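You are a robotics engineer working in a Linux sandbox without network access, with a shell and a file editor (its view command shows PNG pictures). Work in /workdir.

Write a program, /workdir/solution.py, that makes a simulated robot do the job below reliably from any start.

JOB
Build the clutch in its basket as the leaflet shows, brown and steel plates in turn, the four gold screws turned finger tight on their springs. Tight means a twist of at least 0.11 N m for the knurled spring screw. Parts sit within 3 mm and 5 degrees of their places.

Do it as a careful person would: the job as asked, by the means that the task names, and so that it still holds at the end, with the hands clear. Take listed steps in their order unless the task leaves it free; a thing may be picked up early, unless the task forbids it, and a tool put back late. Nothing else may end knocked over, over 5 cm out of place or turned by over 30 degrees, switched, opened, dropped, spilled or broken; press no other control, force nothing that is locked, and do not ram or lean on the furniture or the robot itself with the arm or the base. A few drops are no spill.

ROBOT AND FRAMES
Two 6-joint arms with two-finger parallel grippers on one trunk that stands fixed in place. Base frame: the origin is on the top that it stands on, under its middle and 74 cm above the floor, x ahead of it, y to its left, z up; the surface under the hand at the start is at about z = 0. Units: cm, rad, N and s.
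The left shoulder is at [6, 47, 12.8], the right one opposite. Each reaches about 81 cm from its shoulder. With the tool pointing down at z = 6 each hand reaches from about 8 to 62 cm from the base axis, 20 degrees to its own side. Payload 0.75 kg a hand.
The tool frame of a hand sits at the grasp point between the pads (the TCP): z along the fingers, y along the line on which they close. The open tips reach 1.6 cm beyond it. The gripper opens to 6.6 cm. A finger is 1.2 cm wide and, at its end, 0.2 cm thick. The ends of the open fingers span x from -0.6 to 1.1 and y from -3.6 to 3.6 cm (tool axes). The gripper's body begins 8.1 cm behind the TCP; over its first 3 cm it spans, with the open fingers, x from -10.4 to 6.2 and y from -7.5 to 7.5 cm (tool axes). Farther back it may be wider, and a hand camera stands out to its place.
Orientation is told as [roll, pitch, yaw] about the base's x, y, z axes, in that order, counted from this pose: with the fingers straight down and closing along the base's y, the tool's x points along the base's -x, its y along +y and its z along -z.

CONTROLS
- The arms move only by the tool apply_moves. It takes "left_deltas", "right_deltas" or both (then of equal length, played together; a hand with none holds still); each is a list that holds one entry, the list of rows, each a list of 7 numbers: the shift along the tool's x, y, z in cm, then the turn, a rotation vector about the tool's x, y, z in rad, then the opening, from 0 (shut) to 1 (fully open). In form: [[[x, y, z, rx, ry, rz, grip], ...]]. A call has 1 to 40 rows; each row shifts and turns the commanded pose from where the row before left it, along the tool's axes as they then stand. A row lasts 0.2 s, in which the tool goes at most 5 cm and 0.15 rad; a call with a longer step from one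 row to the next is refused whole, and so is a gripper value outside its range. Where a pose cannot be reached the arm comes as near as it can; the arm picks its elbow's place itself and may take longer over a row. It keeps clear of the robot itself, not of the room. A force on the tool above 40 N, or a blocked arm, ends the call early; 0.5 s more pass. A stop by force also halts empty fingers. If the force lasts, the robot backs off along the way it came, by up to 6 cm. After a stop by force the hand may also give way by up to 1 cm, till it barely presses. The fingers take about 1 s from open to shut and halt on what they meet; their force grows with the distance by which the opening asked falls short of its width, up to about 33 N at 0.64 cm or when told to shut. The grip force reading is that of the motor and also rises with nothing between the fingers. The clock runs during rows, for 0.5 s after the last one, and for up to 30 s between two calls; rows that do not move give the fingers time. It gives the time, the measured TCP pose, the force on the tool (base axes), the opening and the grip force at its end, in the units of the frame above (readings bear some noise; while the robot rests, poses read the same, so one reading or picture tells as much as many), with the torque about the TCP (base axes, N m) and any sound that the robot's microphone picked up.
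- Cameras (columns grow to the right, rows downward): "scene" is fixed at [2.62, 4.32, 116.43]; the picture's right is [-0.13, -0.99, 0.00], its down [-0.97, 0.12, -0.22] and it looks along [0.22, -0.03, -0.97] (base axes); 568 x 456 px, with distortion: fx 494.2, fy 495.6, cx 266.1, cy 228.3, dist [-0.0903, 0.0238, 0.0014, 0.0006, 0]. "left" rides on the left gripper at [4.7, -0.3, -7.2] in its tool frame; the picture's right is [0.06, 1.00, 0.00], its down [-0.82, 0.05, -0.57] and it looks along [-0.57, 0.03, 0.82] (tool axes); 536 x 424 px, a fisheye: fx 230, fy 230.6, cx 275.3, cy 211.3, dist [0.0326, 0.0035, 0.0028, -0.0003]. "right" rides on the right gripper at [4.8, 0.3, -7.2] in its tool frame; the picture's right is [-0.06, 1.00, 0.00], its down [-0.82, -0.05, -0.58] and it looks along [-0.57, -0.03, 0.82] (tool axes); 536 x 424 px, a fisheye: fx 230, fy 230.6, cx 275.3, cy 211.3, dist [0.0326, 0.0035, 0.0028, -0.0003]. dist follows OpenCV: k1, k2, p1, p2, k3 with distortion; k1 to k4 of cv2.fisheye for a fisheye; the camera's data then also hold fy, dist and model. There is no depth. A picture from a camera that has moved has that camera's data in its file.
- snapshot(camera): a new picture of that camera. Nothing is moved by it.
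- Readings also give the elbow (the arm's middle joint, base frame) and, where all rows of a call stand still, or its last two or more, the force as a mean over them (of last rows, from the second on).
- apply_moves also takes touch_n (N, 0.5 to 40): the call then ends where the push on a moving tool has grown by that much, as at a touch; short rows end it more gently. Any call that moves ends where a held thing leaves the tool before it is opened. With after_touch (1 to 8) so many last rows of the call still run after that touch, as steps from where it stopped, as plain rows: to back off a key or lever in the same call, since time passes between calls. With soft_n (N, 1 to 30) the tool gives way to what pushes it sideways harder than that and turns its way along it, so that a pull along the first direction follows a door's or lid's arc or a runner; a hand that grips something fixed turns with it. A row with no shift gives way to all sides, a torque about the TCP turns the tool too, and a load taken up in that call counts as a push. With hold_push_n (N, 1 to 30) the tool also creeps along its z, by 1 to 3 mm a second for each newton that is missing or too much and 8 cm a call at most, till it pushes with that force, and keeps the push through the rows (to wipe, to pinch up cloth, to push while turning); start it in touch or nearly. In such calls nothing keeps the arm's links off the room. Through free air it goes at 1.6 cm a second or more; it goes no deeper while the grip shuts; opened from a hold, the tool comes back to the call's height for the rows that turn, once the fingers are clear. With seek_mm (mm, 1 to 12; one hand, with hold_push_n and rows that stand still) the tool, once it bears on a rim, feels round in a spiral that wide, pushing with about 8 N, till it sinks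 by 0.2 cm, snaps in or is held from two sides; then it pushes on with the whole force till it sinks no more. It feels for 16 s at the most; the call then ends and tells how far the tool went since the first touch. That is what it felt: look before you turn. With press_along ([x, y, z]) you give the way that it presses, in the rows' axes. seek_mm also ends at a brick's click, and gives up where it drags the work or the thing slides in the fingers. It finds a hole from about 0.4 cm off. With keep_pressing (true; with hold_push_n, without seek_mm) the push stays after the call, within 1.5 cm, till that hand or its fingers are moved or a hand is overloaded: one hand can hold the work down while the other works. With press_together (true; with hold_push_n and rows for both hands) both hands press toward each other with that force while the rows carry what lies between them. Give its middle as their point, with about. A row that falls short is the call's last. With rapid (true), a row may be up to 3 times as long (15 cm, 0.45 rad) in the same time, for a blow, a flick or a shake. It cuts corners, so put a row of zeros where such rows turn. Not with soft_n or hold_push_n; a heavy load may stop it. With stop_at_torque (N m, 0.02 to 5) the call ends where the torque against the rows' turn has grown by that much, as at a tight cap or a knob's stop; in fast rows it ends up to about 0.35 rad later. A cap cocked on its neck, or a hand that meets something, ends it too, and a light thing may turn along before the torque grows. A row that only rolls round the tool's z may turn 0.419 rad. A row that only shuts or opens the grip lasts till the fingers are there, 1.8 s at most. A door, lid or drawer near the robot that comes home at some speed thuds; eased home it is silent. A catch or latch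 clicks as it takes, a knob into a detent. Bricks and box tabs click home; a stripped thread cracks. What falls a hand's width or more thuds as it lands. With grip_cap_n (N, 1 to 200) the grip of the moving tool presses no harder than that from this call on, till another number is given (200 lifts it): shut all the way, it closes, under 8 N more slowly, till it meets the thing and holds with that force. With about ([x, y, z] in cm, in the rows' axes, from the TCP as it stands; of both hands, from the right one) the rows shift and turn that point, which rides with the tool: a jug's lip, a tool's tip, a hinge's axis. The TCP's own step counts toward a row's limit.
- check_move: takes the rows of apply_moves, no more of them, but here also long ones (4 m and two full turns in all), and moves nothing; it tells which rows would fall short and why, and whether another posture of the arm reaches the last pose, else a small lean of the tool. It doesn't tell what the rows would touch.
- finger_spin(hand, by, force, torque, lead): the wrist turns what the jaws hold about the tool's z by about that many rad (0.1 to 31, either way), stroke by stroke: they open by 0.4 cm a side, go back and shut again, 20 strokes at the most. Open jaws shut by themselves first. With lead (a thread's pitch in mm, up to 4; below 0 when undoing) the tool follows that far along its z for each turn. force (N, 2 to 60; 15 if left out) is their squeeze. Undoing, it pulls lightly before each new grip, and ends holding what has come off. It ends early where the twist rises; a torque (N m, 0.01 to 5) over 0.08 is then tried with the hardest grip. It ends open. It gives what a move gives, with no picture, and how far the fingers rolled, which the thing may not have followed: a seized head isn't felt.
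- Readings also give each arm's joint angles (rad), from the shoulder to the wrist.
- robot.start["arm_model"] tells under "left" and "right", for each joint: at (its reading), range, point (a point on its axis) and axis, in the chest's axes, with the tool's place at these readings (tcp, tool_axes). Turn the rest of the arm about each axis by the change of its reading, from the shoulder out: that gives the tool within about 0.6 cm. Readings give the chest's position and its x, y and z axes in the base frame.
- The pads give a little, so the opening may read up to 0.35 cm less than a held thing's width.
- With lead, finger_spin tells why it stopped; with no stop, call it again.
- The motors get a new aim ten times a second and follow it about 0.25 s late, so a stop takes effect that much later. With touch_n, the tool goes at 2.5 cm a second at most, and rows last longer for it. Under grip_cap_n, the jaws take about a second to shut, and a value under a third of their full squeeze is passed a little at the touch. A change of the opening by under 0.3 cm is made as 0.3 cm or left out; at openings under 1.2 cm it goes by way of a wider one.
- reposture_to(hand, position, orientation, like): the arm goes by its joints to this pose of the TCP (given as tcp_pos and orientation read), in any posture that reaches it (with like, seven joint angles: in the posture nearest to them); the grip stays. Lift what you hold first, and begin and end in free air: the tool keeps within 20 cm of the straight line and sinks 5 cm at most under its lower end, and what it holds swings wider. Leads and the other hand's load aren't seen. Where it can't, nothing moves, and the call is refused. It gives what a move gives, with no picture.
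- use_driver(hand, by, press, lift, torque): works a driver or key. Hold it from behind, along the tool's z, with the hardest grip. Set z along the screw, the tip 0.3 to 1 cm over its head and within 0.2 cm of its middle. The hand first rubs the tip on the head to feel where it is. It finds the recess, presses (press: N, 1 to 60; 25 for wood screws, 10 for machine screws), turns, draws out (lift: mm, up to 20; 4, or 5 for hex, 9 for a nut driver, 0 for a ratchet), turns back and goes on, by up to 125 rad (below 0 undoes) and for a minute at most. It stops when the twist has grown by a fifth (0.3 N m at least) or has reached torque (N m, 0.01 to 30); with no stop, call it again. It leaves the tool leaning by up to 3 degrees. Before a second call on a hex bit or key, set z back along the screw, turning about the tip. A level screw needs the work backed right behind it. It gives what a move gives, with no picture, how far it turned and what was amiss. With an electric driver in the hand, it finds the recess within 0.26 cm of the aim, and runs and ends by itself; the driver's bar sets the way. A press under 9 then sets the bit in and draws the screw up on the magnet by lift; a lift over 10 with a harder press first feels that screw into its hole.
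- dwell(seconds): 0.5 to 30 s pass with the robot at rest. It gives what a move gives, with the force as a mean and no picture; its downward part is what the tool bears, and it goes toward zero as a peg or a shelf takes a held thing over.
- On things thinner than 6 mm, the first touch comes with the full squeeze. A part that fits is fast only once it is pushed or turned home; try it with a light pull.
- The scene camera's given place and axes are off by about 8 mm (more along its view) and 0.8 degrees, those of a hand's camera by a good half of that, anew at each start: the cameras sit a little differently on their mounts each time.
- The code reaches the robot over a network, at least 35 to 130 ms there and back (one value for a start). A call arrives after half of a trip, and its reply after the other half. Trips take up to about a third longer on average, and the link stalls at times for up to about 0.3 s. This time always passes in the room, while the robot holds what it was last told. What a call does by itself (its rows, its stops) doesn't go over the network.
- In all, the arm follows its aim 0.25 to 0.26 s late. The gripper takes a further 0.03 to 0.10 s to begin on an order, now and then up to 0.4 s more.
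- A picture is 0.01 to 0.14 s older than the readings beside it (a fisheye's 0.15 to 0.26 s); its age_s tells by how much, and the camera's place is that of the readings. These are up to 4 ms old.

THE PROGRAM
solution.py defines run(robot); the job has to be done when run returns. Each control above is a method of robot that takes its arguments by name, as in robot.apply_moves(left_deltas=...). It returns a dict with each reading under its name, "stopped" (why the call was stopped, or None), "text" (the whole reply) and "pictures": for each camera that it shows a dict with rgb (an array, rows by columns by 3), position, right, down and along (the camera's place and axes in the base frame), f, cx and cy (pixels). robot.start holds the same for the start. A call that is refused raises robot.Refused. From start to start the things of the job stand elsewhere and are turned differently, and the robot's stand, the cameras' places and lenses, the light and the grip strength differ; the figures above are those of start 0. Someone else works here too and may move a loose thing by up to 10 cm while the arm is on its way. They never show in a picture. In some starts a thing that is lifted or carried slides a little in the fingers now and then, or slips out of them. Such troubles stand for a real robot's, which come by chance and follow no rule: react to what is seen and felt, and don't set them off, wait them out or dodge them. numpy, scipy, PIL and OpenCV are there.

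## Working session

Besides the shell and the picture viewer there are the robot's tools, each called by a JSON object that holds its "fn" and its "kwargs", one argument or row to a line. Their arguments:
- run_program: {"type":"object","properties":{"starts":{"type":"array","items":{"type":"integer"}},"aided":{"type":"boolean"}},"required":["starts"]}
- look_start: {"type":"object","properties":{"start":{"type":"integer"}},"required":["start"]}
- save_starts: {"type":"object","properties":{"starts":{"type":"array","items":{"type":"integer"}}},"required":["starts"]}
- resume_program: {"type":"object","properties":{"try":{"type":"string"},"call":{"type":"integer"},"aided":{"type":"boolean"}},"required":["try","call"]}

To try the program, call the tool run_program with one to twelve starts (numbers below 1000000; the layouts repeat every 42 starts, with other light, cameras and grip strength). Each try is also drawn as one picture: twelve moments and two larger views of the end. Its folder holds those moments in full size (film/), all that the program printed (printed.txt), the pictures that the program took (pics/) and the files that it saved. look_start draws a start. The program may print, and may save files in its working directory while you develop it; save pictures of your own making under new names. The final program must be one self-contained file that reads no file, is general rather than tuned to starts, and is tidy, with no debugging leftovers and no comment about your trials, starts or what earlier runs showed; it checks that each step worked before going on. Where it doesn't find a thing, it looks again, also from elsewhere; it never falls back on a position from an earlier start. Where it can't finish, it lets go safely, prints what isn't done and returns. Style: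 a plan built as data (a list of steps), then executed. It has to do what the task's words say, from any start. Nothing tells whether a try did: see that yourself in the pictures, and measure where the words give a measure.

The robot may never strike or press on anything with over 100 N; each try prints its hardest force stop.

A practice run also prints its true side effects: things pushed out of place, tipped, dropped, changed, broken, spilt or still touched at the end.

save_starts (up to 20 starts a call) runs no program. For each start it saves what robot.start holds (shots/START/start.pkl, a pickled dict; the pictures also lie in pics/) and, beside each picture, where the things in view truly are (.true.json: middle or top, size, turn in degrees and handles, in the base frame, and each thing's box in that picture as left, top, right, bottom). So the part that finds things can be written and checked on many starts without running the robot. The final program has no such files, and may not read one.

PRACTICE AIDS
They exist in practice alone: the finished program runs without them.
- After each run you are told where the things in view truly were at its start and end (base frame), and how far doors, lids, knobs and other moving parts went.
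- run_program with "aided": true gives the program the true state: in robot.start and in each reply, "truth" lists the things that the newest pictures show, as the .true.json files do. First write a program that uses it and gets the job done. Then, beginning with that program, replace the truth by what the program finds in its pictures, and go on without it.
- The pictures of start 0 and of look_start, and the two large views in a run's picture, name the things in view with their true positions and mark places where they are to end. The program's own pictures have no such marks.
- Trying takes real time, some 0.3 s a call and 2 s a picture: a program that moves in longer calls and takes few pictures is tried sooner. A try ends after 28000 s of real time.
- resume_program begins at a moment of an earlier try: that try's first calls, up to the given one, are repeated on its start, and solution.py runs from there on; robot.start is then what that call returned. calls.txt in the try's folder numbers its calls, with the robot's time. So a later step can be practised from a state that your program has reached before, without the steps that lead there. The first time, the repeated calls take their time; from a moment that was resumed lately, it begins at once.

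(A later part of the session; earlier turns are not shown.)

```bash
cd /workdir; sed -n 620,1210p solution.py
```

```text
# ---------------------------------------------------------------- the parts (z is up as they are built in)

POSTS = 1.905 * np.array([[1, 1], [-1, 1], [-1, -1], [1, -1]])


@dataclass(eq=False)
class Grip:
    """A way to hold a part: the tool's pose in the part's frame."""
    pose: np.ndarray
    width: float
    cost: float
    upper: bool = True
    on_table: bool = False


def both_ways(*slants):
    return (0.0, *slants, *np.negative(slants))


class Part(Shape):
    """A loose part. Its first solid has its main colour; stances are the leans at which it stays put."""
    stances = (0.0,)
    squeeze, coloured = 200, 1.0

    def __init__(self):
        super().__init__()
        self.symmetries = [yawed(2 * np.pi * k / (self.folds or 24)) for k in range(self.folds or 24)]
        self.hull = Balls.at(np.vstack([arc(solid.radius, z, 8 + 2 * int(solid.radius)).points
                                        for solid in self.solids for z in (solid.low, solid.high)]))
        main = self.solids[0]
        self.face = arc(max(main.radius - 0.58, (main.radius + main.bore) / 2), main.high, 37).points
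        self.grips = list(self.list_grips())

    def clear_support(self, held):
        """The support of a fit in the fingers above which no other pose need be tried."""
        return 0.6

    def is_steady(self, pose):
        return min(abs(lean(pose) - stance) for stance in self.stances) < 0.15

    def lowest(self, pose):
        """The height of its lowest point."""
        return pose[2, 3] + min(z * pose[2, 2] - solid.radius * np.sin(lean(pose)) for solid in self.solids for z in (solid.low, solid.high))


class Plate(Part):
    """Its circles are those on its face: the radius, and how much an edge and its colour count there."""
    grain, margin, border, unlike, guesses, edge_share, least_score = 0.3, 0.7, 1.5, 0.2, 4, 0.33, 0.5
    leads, reaches = arc(4.5, 0, 4).points, (8, 5, 3, 2, 1.5)
    axes = np.array([Z] + [rot(turn * Z) @ rot(tilt * X) @ Z for tilt, count in ((0.11, 6), (0.22, 12), (0.36, 14))
                           for turn in np.arange(count) * 2 * np.pi / count])

    def footprint(self, points):
        return self.solids[0].distance(points + self.core)


class Ring(Plate):
    """It is pinched across its band, at one of its holds: angle, inner and outer radius, cost."""
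    INNER, OUTER = 4.33, 5.5
    circles = (3.7, 0, -0.5), (INNER, 0.5, 0), (4.92, -1, 1), (OUTER, 0.5, 0), (6.1, 0, -0.5)
    touches = [Grip(frame(hand_axes(side, slant), (4.85, 0, 0)) @ frame(at=-TIP), 1.2, 2 * abs(slant))
               for side in (-np.pi / 2, np.pi / 2) for slant in both_ways(0.15, 0.3)]

    def list_grips(self):
        for angle, inner, outer, cost in self.holds:
            for side in (-np.pi / 2, np.pi / 2):
                def pinch(slant, tips):
                    return yawed(angle) @ frame(hand_axes(side, slant), ((inner + outer) / 2, 0, tips)) @ frame(at=-TIP)

                for slant in (*both_ways(0.15, 0.3), 0.45, 0.6):
                    yield Grip(pinch(slant, -0.15), outer - inner, cost + 2 * abs(slant))
                for slant in both_ways(0.1):
                    yield Grip(pinch(slant, 0.5 * abs(slant)), outer - inner, cost + 4 + 20 * abs(slant), on_table=True)


class BrownPlate(Ring):
    name, folds, core, colours, coloured = "brown plate", 8, 0.15 * Z, (brown, grey), 0.65
    solids = Tube(Ring.OUTER, 0, 0.3, Ring.INNER), Lugs(6.3, 0.04, 0.26, 5.5, folds=8, half=0.59)
    holds = (0, Ring.INNER, 6.3, 0), (np.pi / 8, Ring.INNER, Ring.OUTER, 1)
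    band = arc(5.52, 0.3, 5, 0.25).around(8, np.pi / 8) + arc(Ring.INNER, 0.3, 48).reversed()
    tabs = (line((6.3, -0.59, 0.26), (6.3, 0.59, 0.26), 4) + line((6.3, 0.59, 0.26), (5.5, 0.59, 0.26), 3, 0.25).mirrored()).around(8)

    def edges(self, eye):
        return [(self.band, None), (self.tabs, None)]


class SteelPlate(Ring):
    name, folds, core, colours = "steel plate", 6, 0.1 * Z, (grey, grey)
    solids = Tube(Ring.OUTER, 0, 0.2, Ring.INNER), Lugs(4.4, 0, 0.2, 3.95, folds=6, phase=np.pi / 6, half=0.5)
    holds = (*((angle, Ring.INNER, Ring.OUTER, abs(angle)) for angle in both_ways(np.pi / 12)), (np.pi / 6, 3.95, Ring.OUTER, 1))
    band = arc(Ring.OUTER, 0.2, 56) + arc(Ring.INNER, 0.2, 6, 0.36).around(6).reversed()
    teeth = (line((3.95, 0.5, 0.2), (3.95, -0.5, 0.2), 4) + line((4.33, 0.5, 0.2), (3.95, 0.5, 0.2), 2, 0.35).mirrored()).around(6, np.pi / 6)

    def edges(self, eye):
        return [(self.band, None), (self.teeth, None)]


class PressurePlate(Plate):
    name, folds, core, colours = "pressure plate", 4, 0.6 * Z, (grey, grey)
    solids = disc, boss = Tube(5.5, 0, 0.8), Tube(1.29, 0.8, 2.6)
    circles = (4.0, -0.5, 0.5), (4.92, -0.5, 0.5), (5.5, 1, 0), (6.3, 0, -1)
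    holes = arc(0.61, 0.8, 14, centre=POSTS[0]).around(4) + arc(0.67, 2.6, 14)

    def edges(self, eye):
        return [(self.disc.edges(eye, 48), None), (self.boss.edges(eye, 20), None), (self.holes, darker_inside)]

    def list_grips(self):
        for azimuth in np.arange(6) * np.pi / 12:
            for slant in (*both_ways(0.12, 0.3), 0.45, 0.6, 0.75):
                yield Grip(frame(hand_axes(azimuth, slant), 1.8 * Z) @ frame(at=-PAD), 2 * self.boss.radius, 1.5 * abs(slant - 0.1))


class SmallPart(Part):
    """It is round and has two holds, an upper and a lower one: the solid and the height of the pads."""
    grain, margin, border, unlike, guesses, edge_share, least_score = 0.17, 0.35, 1.5, 0.45, 36, 0.5, 0.3
    folds, leads, reaches = 0, np.zeros((1, 3)), (2.5, 2, 1.5)
    axes = np.array([rot(turn * Z) @ rot(tilt * X) @ Z for tilt in np.linspace(0, np.pi, 11)
                     for turn in np.linspace(0, 2 * np.pi, max(1, round(18 * np.sin(tilt))), endpoint=False)])

    def footprint(self, points):
        return np.linalg.norm(points, axis=-1) - 0.85

    def list_grips(self):
        for (solid, height), way in zip(self.holds, (1, -1)):
            wider = [other for other in self.solids if other.radius > solid.radius]
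            for slant in both_ways(0.12, 0.3, 0.45, 0.6, 0.75, 0.9, 1.1, 1.33, 1.57):
                for z in np.arange(height, solid.high + 0.2 if way > 0 else solid.low - 0.2, 0.05 * way):
                    pose = frame(hand_axes(0, slant + np.pi * (way < 0)), z * Z) @ frame(at=-PAD)
                    if all(other.distance(fingers(2 * solid.radius).moved(pose).centres).min() > 0.2 for other in wider):
                        yield Grip(pose, 2 * solid.radius, abs(slant - 0.1) + 3 * abs(z - height), way > 0)
                        break


class Lifter(SmallPart):
    name, core, colours, stances = "lifter", 1.9 * Z, (grey, grey, grey), (0.0, 1.88)
    solids = pin, flange, stem = Tube(0.58, 1.65, 3.22), Tube(1.11, 1.43, 1.65), Tube(0.37, 0, 1.43)
    holds = (pin, 2.75), (stem, 0.7)

    def edges(self, eye):
        tip = arc(0.457, 3.42, 16)
        return [(self.stem.edges(eye, 12) + self.flange.thin_edges(eye, 32) + self.pin.edges(eye, 20) + tip, None)]


class Spring(SmallPart):
    name, core, colours, stances, squeeze = "spring", 1.2 * Z, (green,), (0.0, np.pi / 2), 15
    solids = coil, = Tube(0.85, 0.06, 2.34, 0.62),
    holds = (coil, 1.75), (coil, 0.45)
    axes = SmallPart.axes[SmallPart.axes[:, 2] > -0.01]

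    def __init__(self):
        super().__init__()
        self.symmetries += [turn @ frame(DOWN, 2 * self.core) for turn in self.symmetries]

    def edges(self, eye):
        (top, top_bore), (bottom, bottom_bore) = wire_ring(eye, 0.727, 0.126, 2.22, 1), wire_ring(eye, 0.727, 0.126, 0.18, -1)
        return [(top + bottom + flanks(eye, 0.854, 0.15, 2.25, 8), green_ends), (top_bore + bottom_bore, None)]


class Screw(SmallPart):
    name, core, colours, stances = "screw", 0.6 * Z, (gold, gold, grey), (np.pi, 1.69, 0.0)
    solids = head, flange, shank = Tube(0.81, 0.15, 1.35), Tube(0.95, 0, 0.15), Tube(0.29, -1.1, 0)
    holds, leads = ((head, 0.75), (shank, -0.6)), np.array([[0, 0, shank.low]])

    def clear_support(self, held):
        return 0.45 if held[2, 2] > 0.7 else 0.7

    def edges(self, eye):
        knurl = replace(self.head, radius=0.78)
        head = knurl.rim(eye, knurl.high, 28) + flanks(eye, knurl.radius, knurl.low, knurl.high, 7)
        flange = (arc(0.945, 0, 32), gold_ends) if eye[2] > 0 else (self.flange.thin_edges(eye, 32), None)
        return [(head + self.shank.edges(eye, 16), None), flange]


BROWN, STEEL, PRESSURE_PLATE, LIFTER, SPRING, SCREW = BrownPlate(), SteelPlate(), PressurePlate(), Lifter(), Spring(), Screw()
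PARTS = PRESSURE_PLATE, BROWN, STEEL, SPRING, SCREW, LIFTER


# ---------------------------------------------------------------- the clutch and what stands round it

TABLE = (0, -64), (74, 64)
POST_TOP, POST_RADIUS = 9.05, 0.56
BASE_HALF, BASE_TOP, BASKET_TOP, HUB_TOP, HUB_FLANGE, SHAFT_TOP = 8.48, 1.2, 6.8, 6.3, 4.7, 5.67


class Clutch(Shape):
    """The empty basket and hub on their blue base; the origin is on the table under the middle."""
    CELL, HALF = 0.05, 9.0
    solids = (
        Block((0, 0, BASE_TOP / 2), (BASE_HALF, BASE_HALF, BASE_TOP / 2)), Lugs(10.95, 0, 1.75, 9.9, folds=4, phase=np.pi / 4),
        Tube(7.1, 0, 2.6), Tube(6.07, 0, 4.2), Tube(5.38, 0, HUB_FLANGE), Tube(1.3, 0, 5.27), Tube(0.88, 0, SHAFT_TOP),
        Lugs(6.07, 0, BASKET_TOP, 5.6, folds=8, phase=np.pi / 8, half=1.55),
        Tube(3.73, 0, HUB_TOP, 3.34), Lugs(4.06, 0, HUB_TOP, 3.4, folds=6, half=1.34),
        *(Tube(POST_RADIUS, 0, POST_TOP, centre=post) for post in POSTS))
    base = line((BASE_HALF, -BASE_HALF, BASE_TOP), (BASE_HALF, BASE_HALF, BASE_TOP), 24, 0.03).around(4)
    holes = arc(0.285, POST_TOP, 12, centre=POSTS[0]).around(4)
    details = joined([
        arc(0.604, 1.36, 10, centre=(7.38, 7.38)).around(4),
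        arc(0.55, 8.96, 14, centre=POSTS[0]).around(4),
        line((6.011, 0.985, BASKET_TOP), (5.624, 2.329, BASKET_TOP), 4).mirrored().around(8),
        arc(3.34, HUB_TOP, 40),
        arc(3.73, HUB_TOP, 3, 0.12).around(6, np.pi / 6),
        line((4.058, 0, HUB_TOP), (3.846, 1.334, HUB_TOP), 3, 0.2).mirrored().around(6),
        arc(5.38, HUB_FLANGE, 40),
        arc(0.883, SHAFT_TOP, 14),
        line((1.39, 0, 5.27), (0.695, 1.204, 5.27), 3, 0.2).around(6)])
    bare_metal = (arc(3.55, HUB_TOP, 40) + arc(5.85, BASKET_TOP, 3, 0.14).around(8, np.pi / 8) + arc(4.8, HUB_FLANGE, 40)).points

    def __init__(self):
        super().__init__()
        ticks = np.arange(-self.HALF, self.HALF + self.CELL / 2, self.CELL)
        tops = [solid.high * (solid.distance(lattice(ticks, ticks, [solid.high - 0.1])[:, :, 0]) < 0) for solid in self.solids]
        self.relief = ndimage.grey_erosion(np.max(tops, 0), size=3)

    def inside(self, points):
        cells = np.clip(np.rint((points[..., :2] + self.HALF) / self.CELL).astype(int), 0, len(self.relief) - 1)
        return points[..., 2] < self.relief[cells[..., 0], cells[..., 1]] - 0.02

    def edges(self, eye):
        sides = joined([flanks(eye, POST_RADIUS, 6.0, 8.6, 5, centre) for centre in POSTS])
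        return [(self.base, blue_inside), (self.holes, darker_inside), (self.details + sides, None)]


class Rest(Shape):
    """Two wooden rails on a board, on which a plate is laid out."""
    rails = [Block((x, 0, 0.65), (0.39, 6.42, 0.65)) for x in (-2.72, 2.72)]
    solids = (*rails, Block((0, 0, 0.15), (3.3, 6.42, 0.15)), Tube(0.6, 0, 0.85))
    colours, border, turns, reaches, most = (light_wood,), 1.0, np.arange(36) * np.pi / 36, (4, 3, 2), 5

    def footprint(self, points):
        return np.minimum(*(rail.distance(points + rail.centre[2] * Z) for rail in self.rails))

    def edges(self, eye):
        return [(joined([rail.top(0.6) for rail in self.rails]), None)]


class Rack(Shape):
    """A wooden bar with five holes."""
    solids = bar, foot = Block((0, 0, 1.1), (1.425, 10.59, 1.1)), Block((0, 0, 0.4), (1.425, 12.43, 0.4))
    holes = joined([arc(0.35, 2.2, 6, centre=(0, 4.534 * k)) for k in range(-2, 3)])
    colours, border, turns, reaches, most = (light_wood,), 1.2, Rest.turns, (6, 3, 2), 1

    def footprint(self, points):
        return self.bar.distance(points + Z)

    def edges(self, eye):
        return [(self.bar.top(0.6), None), (self.holes, darker_inside)]


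class Leaflet(Shape):
    """It leans back on its stand; the origin is in the middle of its lower edge."""
    HALF, BACK, TOP = 21.0, 14.7, 26.3
    solids = (Block((9.65, 0, TOP / 2), (9.65, HALF, TOP / 2)),)
    outline = line((0, HALF, 0.35), (0, -HALF, 0.35), 40, 0.02) + line((0, -HALF, 0.2), (BACK, -HALF, TOP), 24, 0.03).mirrored()
    colours, border, turns, reaches, most = (grey,), 2.5, np.arange(-1.2, 1.21, 0.06), (25, 15, 8, 4, 3), 1

    def footprint(self, points):
        return np.where(points[..., 0] < 2.5, self.distance(points + 0.3 * Z), np.inf)

    def distance(self, points):
        return np.maximum(super().distance(points), points @ unit(np.array([-self.TOP, 0, self.BACK])))

    def edges(self, eye):
        return [(self.outline, grey_inside)]


CLUTCH, REST, RACK, LEAFLET = Clutch(), Rest(), Rack(), Leaflet()
MAST, ARM_FOOT = Shape(Tube(4.5, 0, 120)), Shape(Tube(10.2, 0, 2.5), Tube(7.5, 0, 16))
OFF_LIMITS = Shape(Block((130, 0, 0), (50, 200, 200)), *(Block((0, y, 0), (200, 50, 200)) for y in (-123, 123)))


# ---------------------------------------------------------------- the arms

JOINTS = [0, 1, 3, 4, 5, 6]
LEVERS = np.array([50, 50, 45, 20, 22, 11])
SMOOTH_JOINTS, WRIST_JOINTS = [1, 3, 4, 5], [3, 4]
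SAG = np.array([0, 0.0115, 0.0135, 0.031, 0.007, 0])
FRICTION, LOADED_FRICTION = np.array([0.0046, 0.001, 0.001, 0.0023, 0.0027, 0.0043]), np.array([0, 0.0074, 0.0068, 0, 0, 0])
MOST_TRIM = 0.009


def angle_about(axis, a, b):
    return np.arctan2(axis @ cross(a, b), a @ b - (a @ axis) * (b @ axis))


class Linkage:
    """An arm's ideal geometry: waist, shoulder, elbow and a ball wrist."""

    def __init__(self, model, chest):
        self.rest = np.array(model["at"])[JOINTS]
        self.limits = np.array(model["range"])[JOINTS]
        self.points = carry(chest, np.array(model["point"])[JOINTS])
        self.axes = unit(np.array(model["axis"])[JOINTS]) @ chest[:3, :3].T
        self.rest_tool = chest @ frame(squared_up(np.array(model["tool_axes"], float).T), model["tcp"])
        self.roll_sense = np.sign(self.axes[5] @ self.rest_tool[:3, 2])

    def links(self, angles):
        moved = [np.eye(4)]
        for point, axis, angle in zip(self.points, self.axes, angles - self.rest):
            turn = rot(axis * angle)
            moved.append(moved[-1] @ frame(turn, point - turn @ point))
        return moved[1:]

    def tool(self, angles):
        return self.links(angles)[-1] @ self.rest_tool

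    def forearm(self, angles):
        return carry(self.links(angles)[2], np.linspace(self.points[2], self.points[4], 6))

    def lags(self, angles):
        """By how much each joint trails its aim: from the weight beyond it, and from its friction."""
        links = self.links(angles)
        places = np.array([carry(link, point) for link, point in zip(links, self.points)])
        axes = np.array([link[:3, :3] @ axis for link, axis in zip(links, self.axes)])
        masses = (places[2], 0.3 * (np.arange(6) < 2)), (places[4], 0.5 * (np.arange(6) < 3)), ((links[-1] @ self.rest_tool)[:3, 3], 0.4)
        moments = sum(mass * np.cross(axes, place - places)[:, 2] for place, mass in masses) / 30
        return SAG * moments, FRICTION + LOADED_FRICTION * np.abs(moments)

    def solve(self, pose):
        """Joint angles for a tool pose, elbow up and wrist bent down; None beyond the reach."""
        waist, lift, bend, twist, pitch, roll = self.axes
        shoulder, elbow, wrist = self.points[[1, 2, 4]]
        motion = pose @ inverse(self.rest_tool)
        goal, upper, fore = carry(motion, wrist) - shoulder, elbow - shoulder, wrist - elbow
        cosine = (goal @ goal - upper @ upper - fore @ fore) / (2 * np.sqrt((upper @ upper) * (fore @ fore)))
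        if abs(cosine) > 1:
            return None
        first = angle_about(waist, wrist - shoulder, goal)
        third = np.arccos(cosine) - angle_about(bend, upper, fore)
        second = angle_about(lift, upper + rot(bend * third) @ fore, rot(-waist * first) @ goal)
        left = (rot(waist * first) @ rot(lift * second) @ rot(bend * third)).T @ motion[:3, :3]
        fifth = np.arccos(np.clip(-twist @ left @ roll, -1, 1)) - np.arccos(-twist @ roll)
        fifth *= np.sign(angle_about(pitch, -twist, roll))
        fourth = angle_about(twist, rot(pitch * fifth) @ roll, left @ roll)
        sixth = angle_about(roll, pitch, (rot(twist * fourth) @ rot(pitch * fifth)).T @ left @ pitch)
        return wrapped(self.rest + np.array([first, second, third, fourth, fifth, sixth]))


class Arm:
    """One arm: where its hand truly is, and how to bring it somewhere in spite of the joints' friction."""
    ERROR_SIZES = np.r_[0.03, 0.012, 0.012, 0.06, 0.05, 0.06, 2.0, 2.0, 0.3, 0.008, 0.008, 0.008, 0.06, 0.06, 0.08, 0.004, 0.004, 0.004]

    def __init__(self, robot, side):
        self.robot, self.side = robot, side
        start = robot.start
        chest = frame(squared_up(np.array(start["chest axes"], float).T), start["chest position"])
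        self.linkage = Linkage(start["arm_model"][side], chest)
        self.set_errors(np.zeros(18))
        self.note(start)
        self.aim, self.trim, self.anchored = self.angles, np.zeros(6), False
        self.grip = 1.0
        self.white = np.ones(3)
        self.load = self.held = self.grasped = None
        self.attempts = 0
        self.mount = camera_mount(start["pictures"][side], self.linkage.tool(self.angles), self.opening)

    def set_errors(self, errors):
        """Offsets of the joints' readings, of the arm's foot and of the fingers."""
        self.errors = errors
        foot = frame(at=self.linkage.points[0])
        self.foot = foot @ nudge(errors[6:12]) @ inverse(foot)
        self.hand = nudge(errors[12:])

    def reading(self, name):
        return np.array(self.reply[f"{self.side}_{name}"], float)

    def note(self, reply):
        """Take in a reply; the tool's pose tells the joint angles more finely than their own readings."""
        self.reply = reply
        coarse = self.reading("joint angles")[JOINTS]
        fine = self.linkage.solve(frame(Rotation.from_euler("xyz", self.reading("orientation")).as_matrix() @ DOWN, self.reading("tcp_pos")))
        self.angles = fine if fine is not None and np.abs(fine - coarse).max() < 0.03 else coarse
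        self.opening = float(self.reading("grip_width"))

    def tool_at(self, angles):
        return self.foot @ self.linkage.tool(angles + self.errors[:6]) @ self.hand

    @property
    def tool(self):
        return self.tool_at(self.angles)

    @property
    def shoulder(self):
        return carry(self.foot, self.linkage.points[1])

    def bearing(self, point):
        return np.arctan2(*(point[:2] - self.shoulder[:2])[::-1])

    def range_to(self, point):
        return np.hypot(*(point[:2] - self.shoulder[:2]))

    def hull(self, angles):
        """Forearm, hand and load as balls."""
        hand = fingers(max(self.opening, self.grip * FULL_OPENING), ROUGH_FINGER) + HAND_BODY
        if self.load:
            hand += self.load.shape.hull.moved(self.held)
        return hand.moved(self.tool_at(angles)) + Balls.at(self.linkage.forearm(angles), 4.5).moved(self.foot)

    def solve(self, pose, least_bend=0.47):
        """The joints' readings at a true tool pose, or None where the arm cannot work well; stretched out, it follows badly."""
        angles = self.linkage.solve(inverse(self.foot) @ pose @ inverse(self.hand))
        if angles is None:
            return None
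        angles = wrapped(angles - self.errors[:6])
        low, high = self.linkage.limits.T
        fits = np.all((angles > low + 0.06) & (angles < high - 0.06)) and angles[2] > least_bend and angles[4] > 0.25
        return angles if fits else None

    def strain(self, pose):
        """How awkward a tool pose is for the arm; infinite where it is out of reach."""
        angles = self.solve(pose)
        if angles is None:
            return np.inf
        _, lift, bend, twist, pitch, roll = angles
        near_ends = [0.9 - bend, 5 * (0.7 - bend), bend - 2.4, 0.7 - pitch, pitch - 1.95, abs(roll) - 2.6, abs(twist) - 2.5, -1.4 - lift]
        return 12 * np.sum(np.maximum(near_ends, 0) ** 2) + 0.25 * twist ** 2 + 0.04 * roll ** 2

    def look(self):
        view = View(self.robot.snapshot(camera=self.side)["pictures"][self.side], self.tool @ self.mount, self.white)
        view.angles = self.angles
        mask_hand(view, self.tool, self.opening)
        return view

    def look_pose(self, target, azimuth, slant, distance, aside=0.0):
        """The tool pose that has a point in the free part of the picture."""
        axes = hand_axes(azimuth, slant)
        return frame(axes, target - axes @ (self.mount[:3, 3] + distance * unit(np.array([-0.12, aside, 1]))))

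    def send(self, rows, **options):
        self.note(self.robot.apply_moves(**{self.side + "_deltas": [[[*map(float, row), self.grip] for row in rows]]}, **options))
        self.anchored &= not self.reply["stopped"]
        return self.reply["stopped"]

    def anchor(self):
        """Name the commanded pose outright after a stop or a long way; rows only add to it, and their errors add up."""
        if self.anchored:
            return
        self.aim, self.trim = self.angles + self.linkage.lags(self.angles)[0], np.zeros(6)
        pose = self.linkage.tool(self.aim)
        orientation = Rotation.from_matrix(pose[:3, :3] @ DOWN).as_euler("xyz")
        try:
            self.note(self.robot.reposture_to(hand=self.side, position=pose[:3, 3].tolist(), orientation=orientation.tolist(),
                                              like=np.insert(self.aim, 2, 0).tolist()))
            self.anchored = not self.reply["stopped"]
        except self.robot.Refused:
            pass

    def play(self, aims, pause=2, **options):
        """Command a series of joint angles, one row each."""
        poses = [self.linkage.tool(angles) for angles in (self.aim, *aims)]
        rows = [difference(a, b) for a, b in zip(poses, poses[1:])] + [np.zeros(6)] * pause
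        for first in range(0, len(rows), 40):
            stopped = self.send(rows[first:first + 40], **options)
            if stopped:
                raise Stopped(f"the {self.side} arm was stopped: {stopped}")
        self.aim = aims[-1]

    def follow(self, path, pace=4.0):
        """Go through joint postures, leading each joint by its sag and its friction; pace is in cm a row."""
        self.anchor()
        aims, last = [self.aim], self.angles
        for angles in path:
            sag, friction = self.linkage.lags(angles)
            lead = friction * np.sign(angles - last) * (np.abs(angles - last) > 0.0006)
            taken_up = last + self.linkage.lags(last)[0] + self.trim + lead
            if np.abs(taken_up - aims[-1]).max() > 0.004 and np.abs(angles - last).max() > 0.02:
                aims += self.spaced(aims[-1], taken_up, 4.0)
            aims += self.spaced(aims[-1], angles + sag + self.trim + lead, pace)
            began, last = last, angles
        self.anchored &= np.abs(last - self.angles).max() < 0.3
        self.play(aims[1:])
        lag = self.aim - self.angles - sag
        if np.abs(lag).max() > 0.08:
            self.anchored = False
            if self.miss(self.tool_at(path[-1])) > 1.5:
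                raise Stopped(f"the {self.side} arm fell short of its aim")
        moved = (self.angles - began) * np.sign(lead) > 0.002
        trim = np.where(moved, 0.6 * self.trim + 0.4 * (lag - lead), np.clip(self.trim, lag - friction, lag + friction))
        self.trim = np.clip(trim, -MOST_TRIM, MOST_TRIM)

    def relax(self):
        """Aim at where the arm is, so that it pushes on nothing."""
        self.trim = np.zeros(6)
        self.follow([self.angles])

    def spaced(self, a, b, pace):
        rough = [self.linkage.tool(a + (b - a) * share) for share in np.linspace(0, 1, 7)]
        steps = np.array([difference(p, q) for p, q in zip(rough, rough[1:])])
        longest = max(np.linalg.norm(steps[:, :3], axis=1).max() / pace, np.linalg.norm(steps[:, 3:], axis=1).max() / min(0.13, 0.06 * pace))
        count = max(1, int(np.ceil(6 * longest)))
        return [a + (b - a) * (k + 1) / count for k in range(count)]

    def line_to(self, pose):
        """Postures along the straight way to a pose, or None where a part of it is out of reach."""
        start = self.tool
        step = difference(start, pose)
        count = int(np.ceil(max(np.linalg.norm(step[:3]) / 1.5, np.linalg.norm(step[3:]) / 0.12, 1e-3)))
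        path = [self.solve(blend(start, pose, (k + 1) / count), min(0.35, self.angles[2] - 0.1)) for k in range(count)]
        if any(angles is None for angles in path) or np.abs(np.diff([self.angles, *path], axis=0)).max() > 0.8:
            return None
        return path

    @staticmethod
    def adjusted(angles, joints, misses):
        """A posture in which some joints are turned so that misses(angles) become least."""
        angles = angles.copy()
        for _ in range(3):
            miss = misses(angles)
            slopes = np.stack([(misses(angles + step) - miss) / 1e-5 for step in 1e-5 * np.eye(6)[joints]], 1)
            angles[joints] -= np.linalg.solve(slopes.T @ slopes + np.eye(len(joints)), slopes.T @ miss)
        return angles

    def creep_to(self, pose, point):
        """A short way by shoulder and wrist alone, which is truer; None where it would tilt the tool too much."""
        axis = self.held[:3, 2] if self.load and self.load.shape.folds else Z

        def misses(angles):
            tool = self.tool_at(angles)
            return np.r_[carry(tool, point) - carry(pose, point), 5 * difference(pose, tool)[3:] @ axis]

        angles = self.adjusted(self.angles, SMOOTH_JOINTS, misses)
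        tilt = np.linalg.norm(difference(pose, self.tool_at(angles))[3:])
        return [angles] if tilt < 0.028 and np.linalg.norm(misses(angles)) < 0.02 else None

    def miss(self, pose, points=TIP, height=0.5):
        """How far points of the tool are from their places in a pose; height is what their height counts."""
        off = np.atleast_2d(carry(self.tool, points) - carry(pose, points))
        tilt = np.linalg.norm(difference(pose, self.tool)[3:])
        return np.hypot(np.hypot(off[:, 0], off[:, 1]).max(), height * off[:, 2].mean()) + 5 * max(0.0, tilt - 0.032)

    def move(self, pose, within=0.3, tries=3, pace=2.0, points=TIP, height=0.5):
        """Go straight to a pose and correct until the readings show it; tells whether they do."""
        for attempt in range(tries):
            if self.miss(pose, points, height) <= within:
                return True
            path = (self.miss(pose, points, 1) < 1.2 and self.creep_to(pose, np.atleast_2d(points).mean(0))) or self.line_to(pose)
            if path is None:
                raise Trouble(f"the {self.side} arm cannot reach a pose")
            self.follow(path, pace if attempt == 0 else 0.5)
        return self.miss(pose, points, height) <= within

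    def press(self, force, **options):
        """Feel downward until the hand pushes with a force, then ease off."""
        self.send([np.zeros(6)] * 4, hold_push_n=force, press_along=(-self.tool[2, :3]).tolist(), **options)
        self.anchored = False
        self.anchor()

    def wind(self, by, place, **options):
        """Roll the hand by its wrist alone, the finger tips about a place; gives the torque that remains against it."""
        self.anchor()
        axis = self.linkage.tool(self.angles)[:3, 2]
        rolled = self.angles + np.outer(np.linspace(0, by, 2 + int(abs(by) / 0.41))[1:], self.linkage.roll_sense * np.eye(6)[5])
        postures = [self.adjusted(start, WRIST_JOINTS, lambda angles: (carry(self.tool_at(angles), TIP) - place)[:2]) for start in rolled]
        try:
            self.play([angles + self.linkage.lags(angles)[0] + self.trim for angles in postures], pause=0, rapid=True, **options)
        except Stopped:
            if not self.resisted:
                raise
        return -np.sign(by) * self.reading("torque") @ axis

    @property
    def resisted(self):
        return "torque grew" in (self.reply["stopped"] or "")

    def set_opening(self, width, **options):
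        self.grip = float(np.clip(width / FULL_OPENING, 0, 1))
        self.send([np.zeros(6)], **options)

    def shut(self, squeeze):
        self.set_opening(0, grip_cap_n=squeeze)
        self.send([np.zeros(6)] * 2)

    def let_go(self, by):
        with suppress(Stopped):
            self.relax()
        self.set_opening(self.opening + by)
        self.load = self.held = self.grasped = None
        self.send([np.zeros(6)] * 2)


# ---------------------------------------------------------------- calibration on the clutch

def fit_clutch_roughly(view, guess):
    wide = [3, 3, 2, 0.08, 0.08, 0.15]
    on_base = fit_edges([view], outline_of(CLUTCH, groups=slice(1)), guess, wide, (36, 24, 14, 8, 4, 3)).pose
    fits = [fit_edges([view], outline_of(CLUTCH), pose, wide, (6, 4, 3, 2, 1.5)) for pose in (guess, on_base)]
    return max(fits, key=lambda fit: fit.support)


def find_clutch(view):
```

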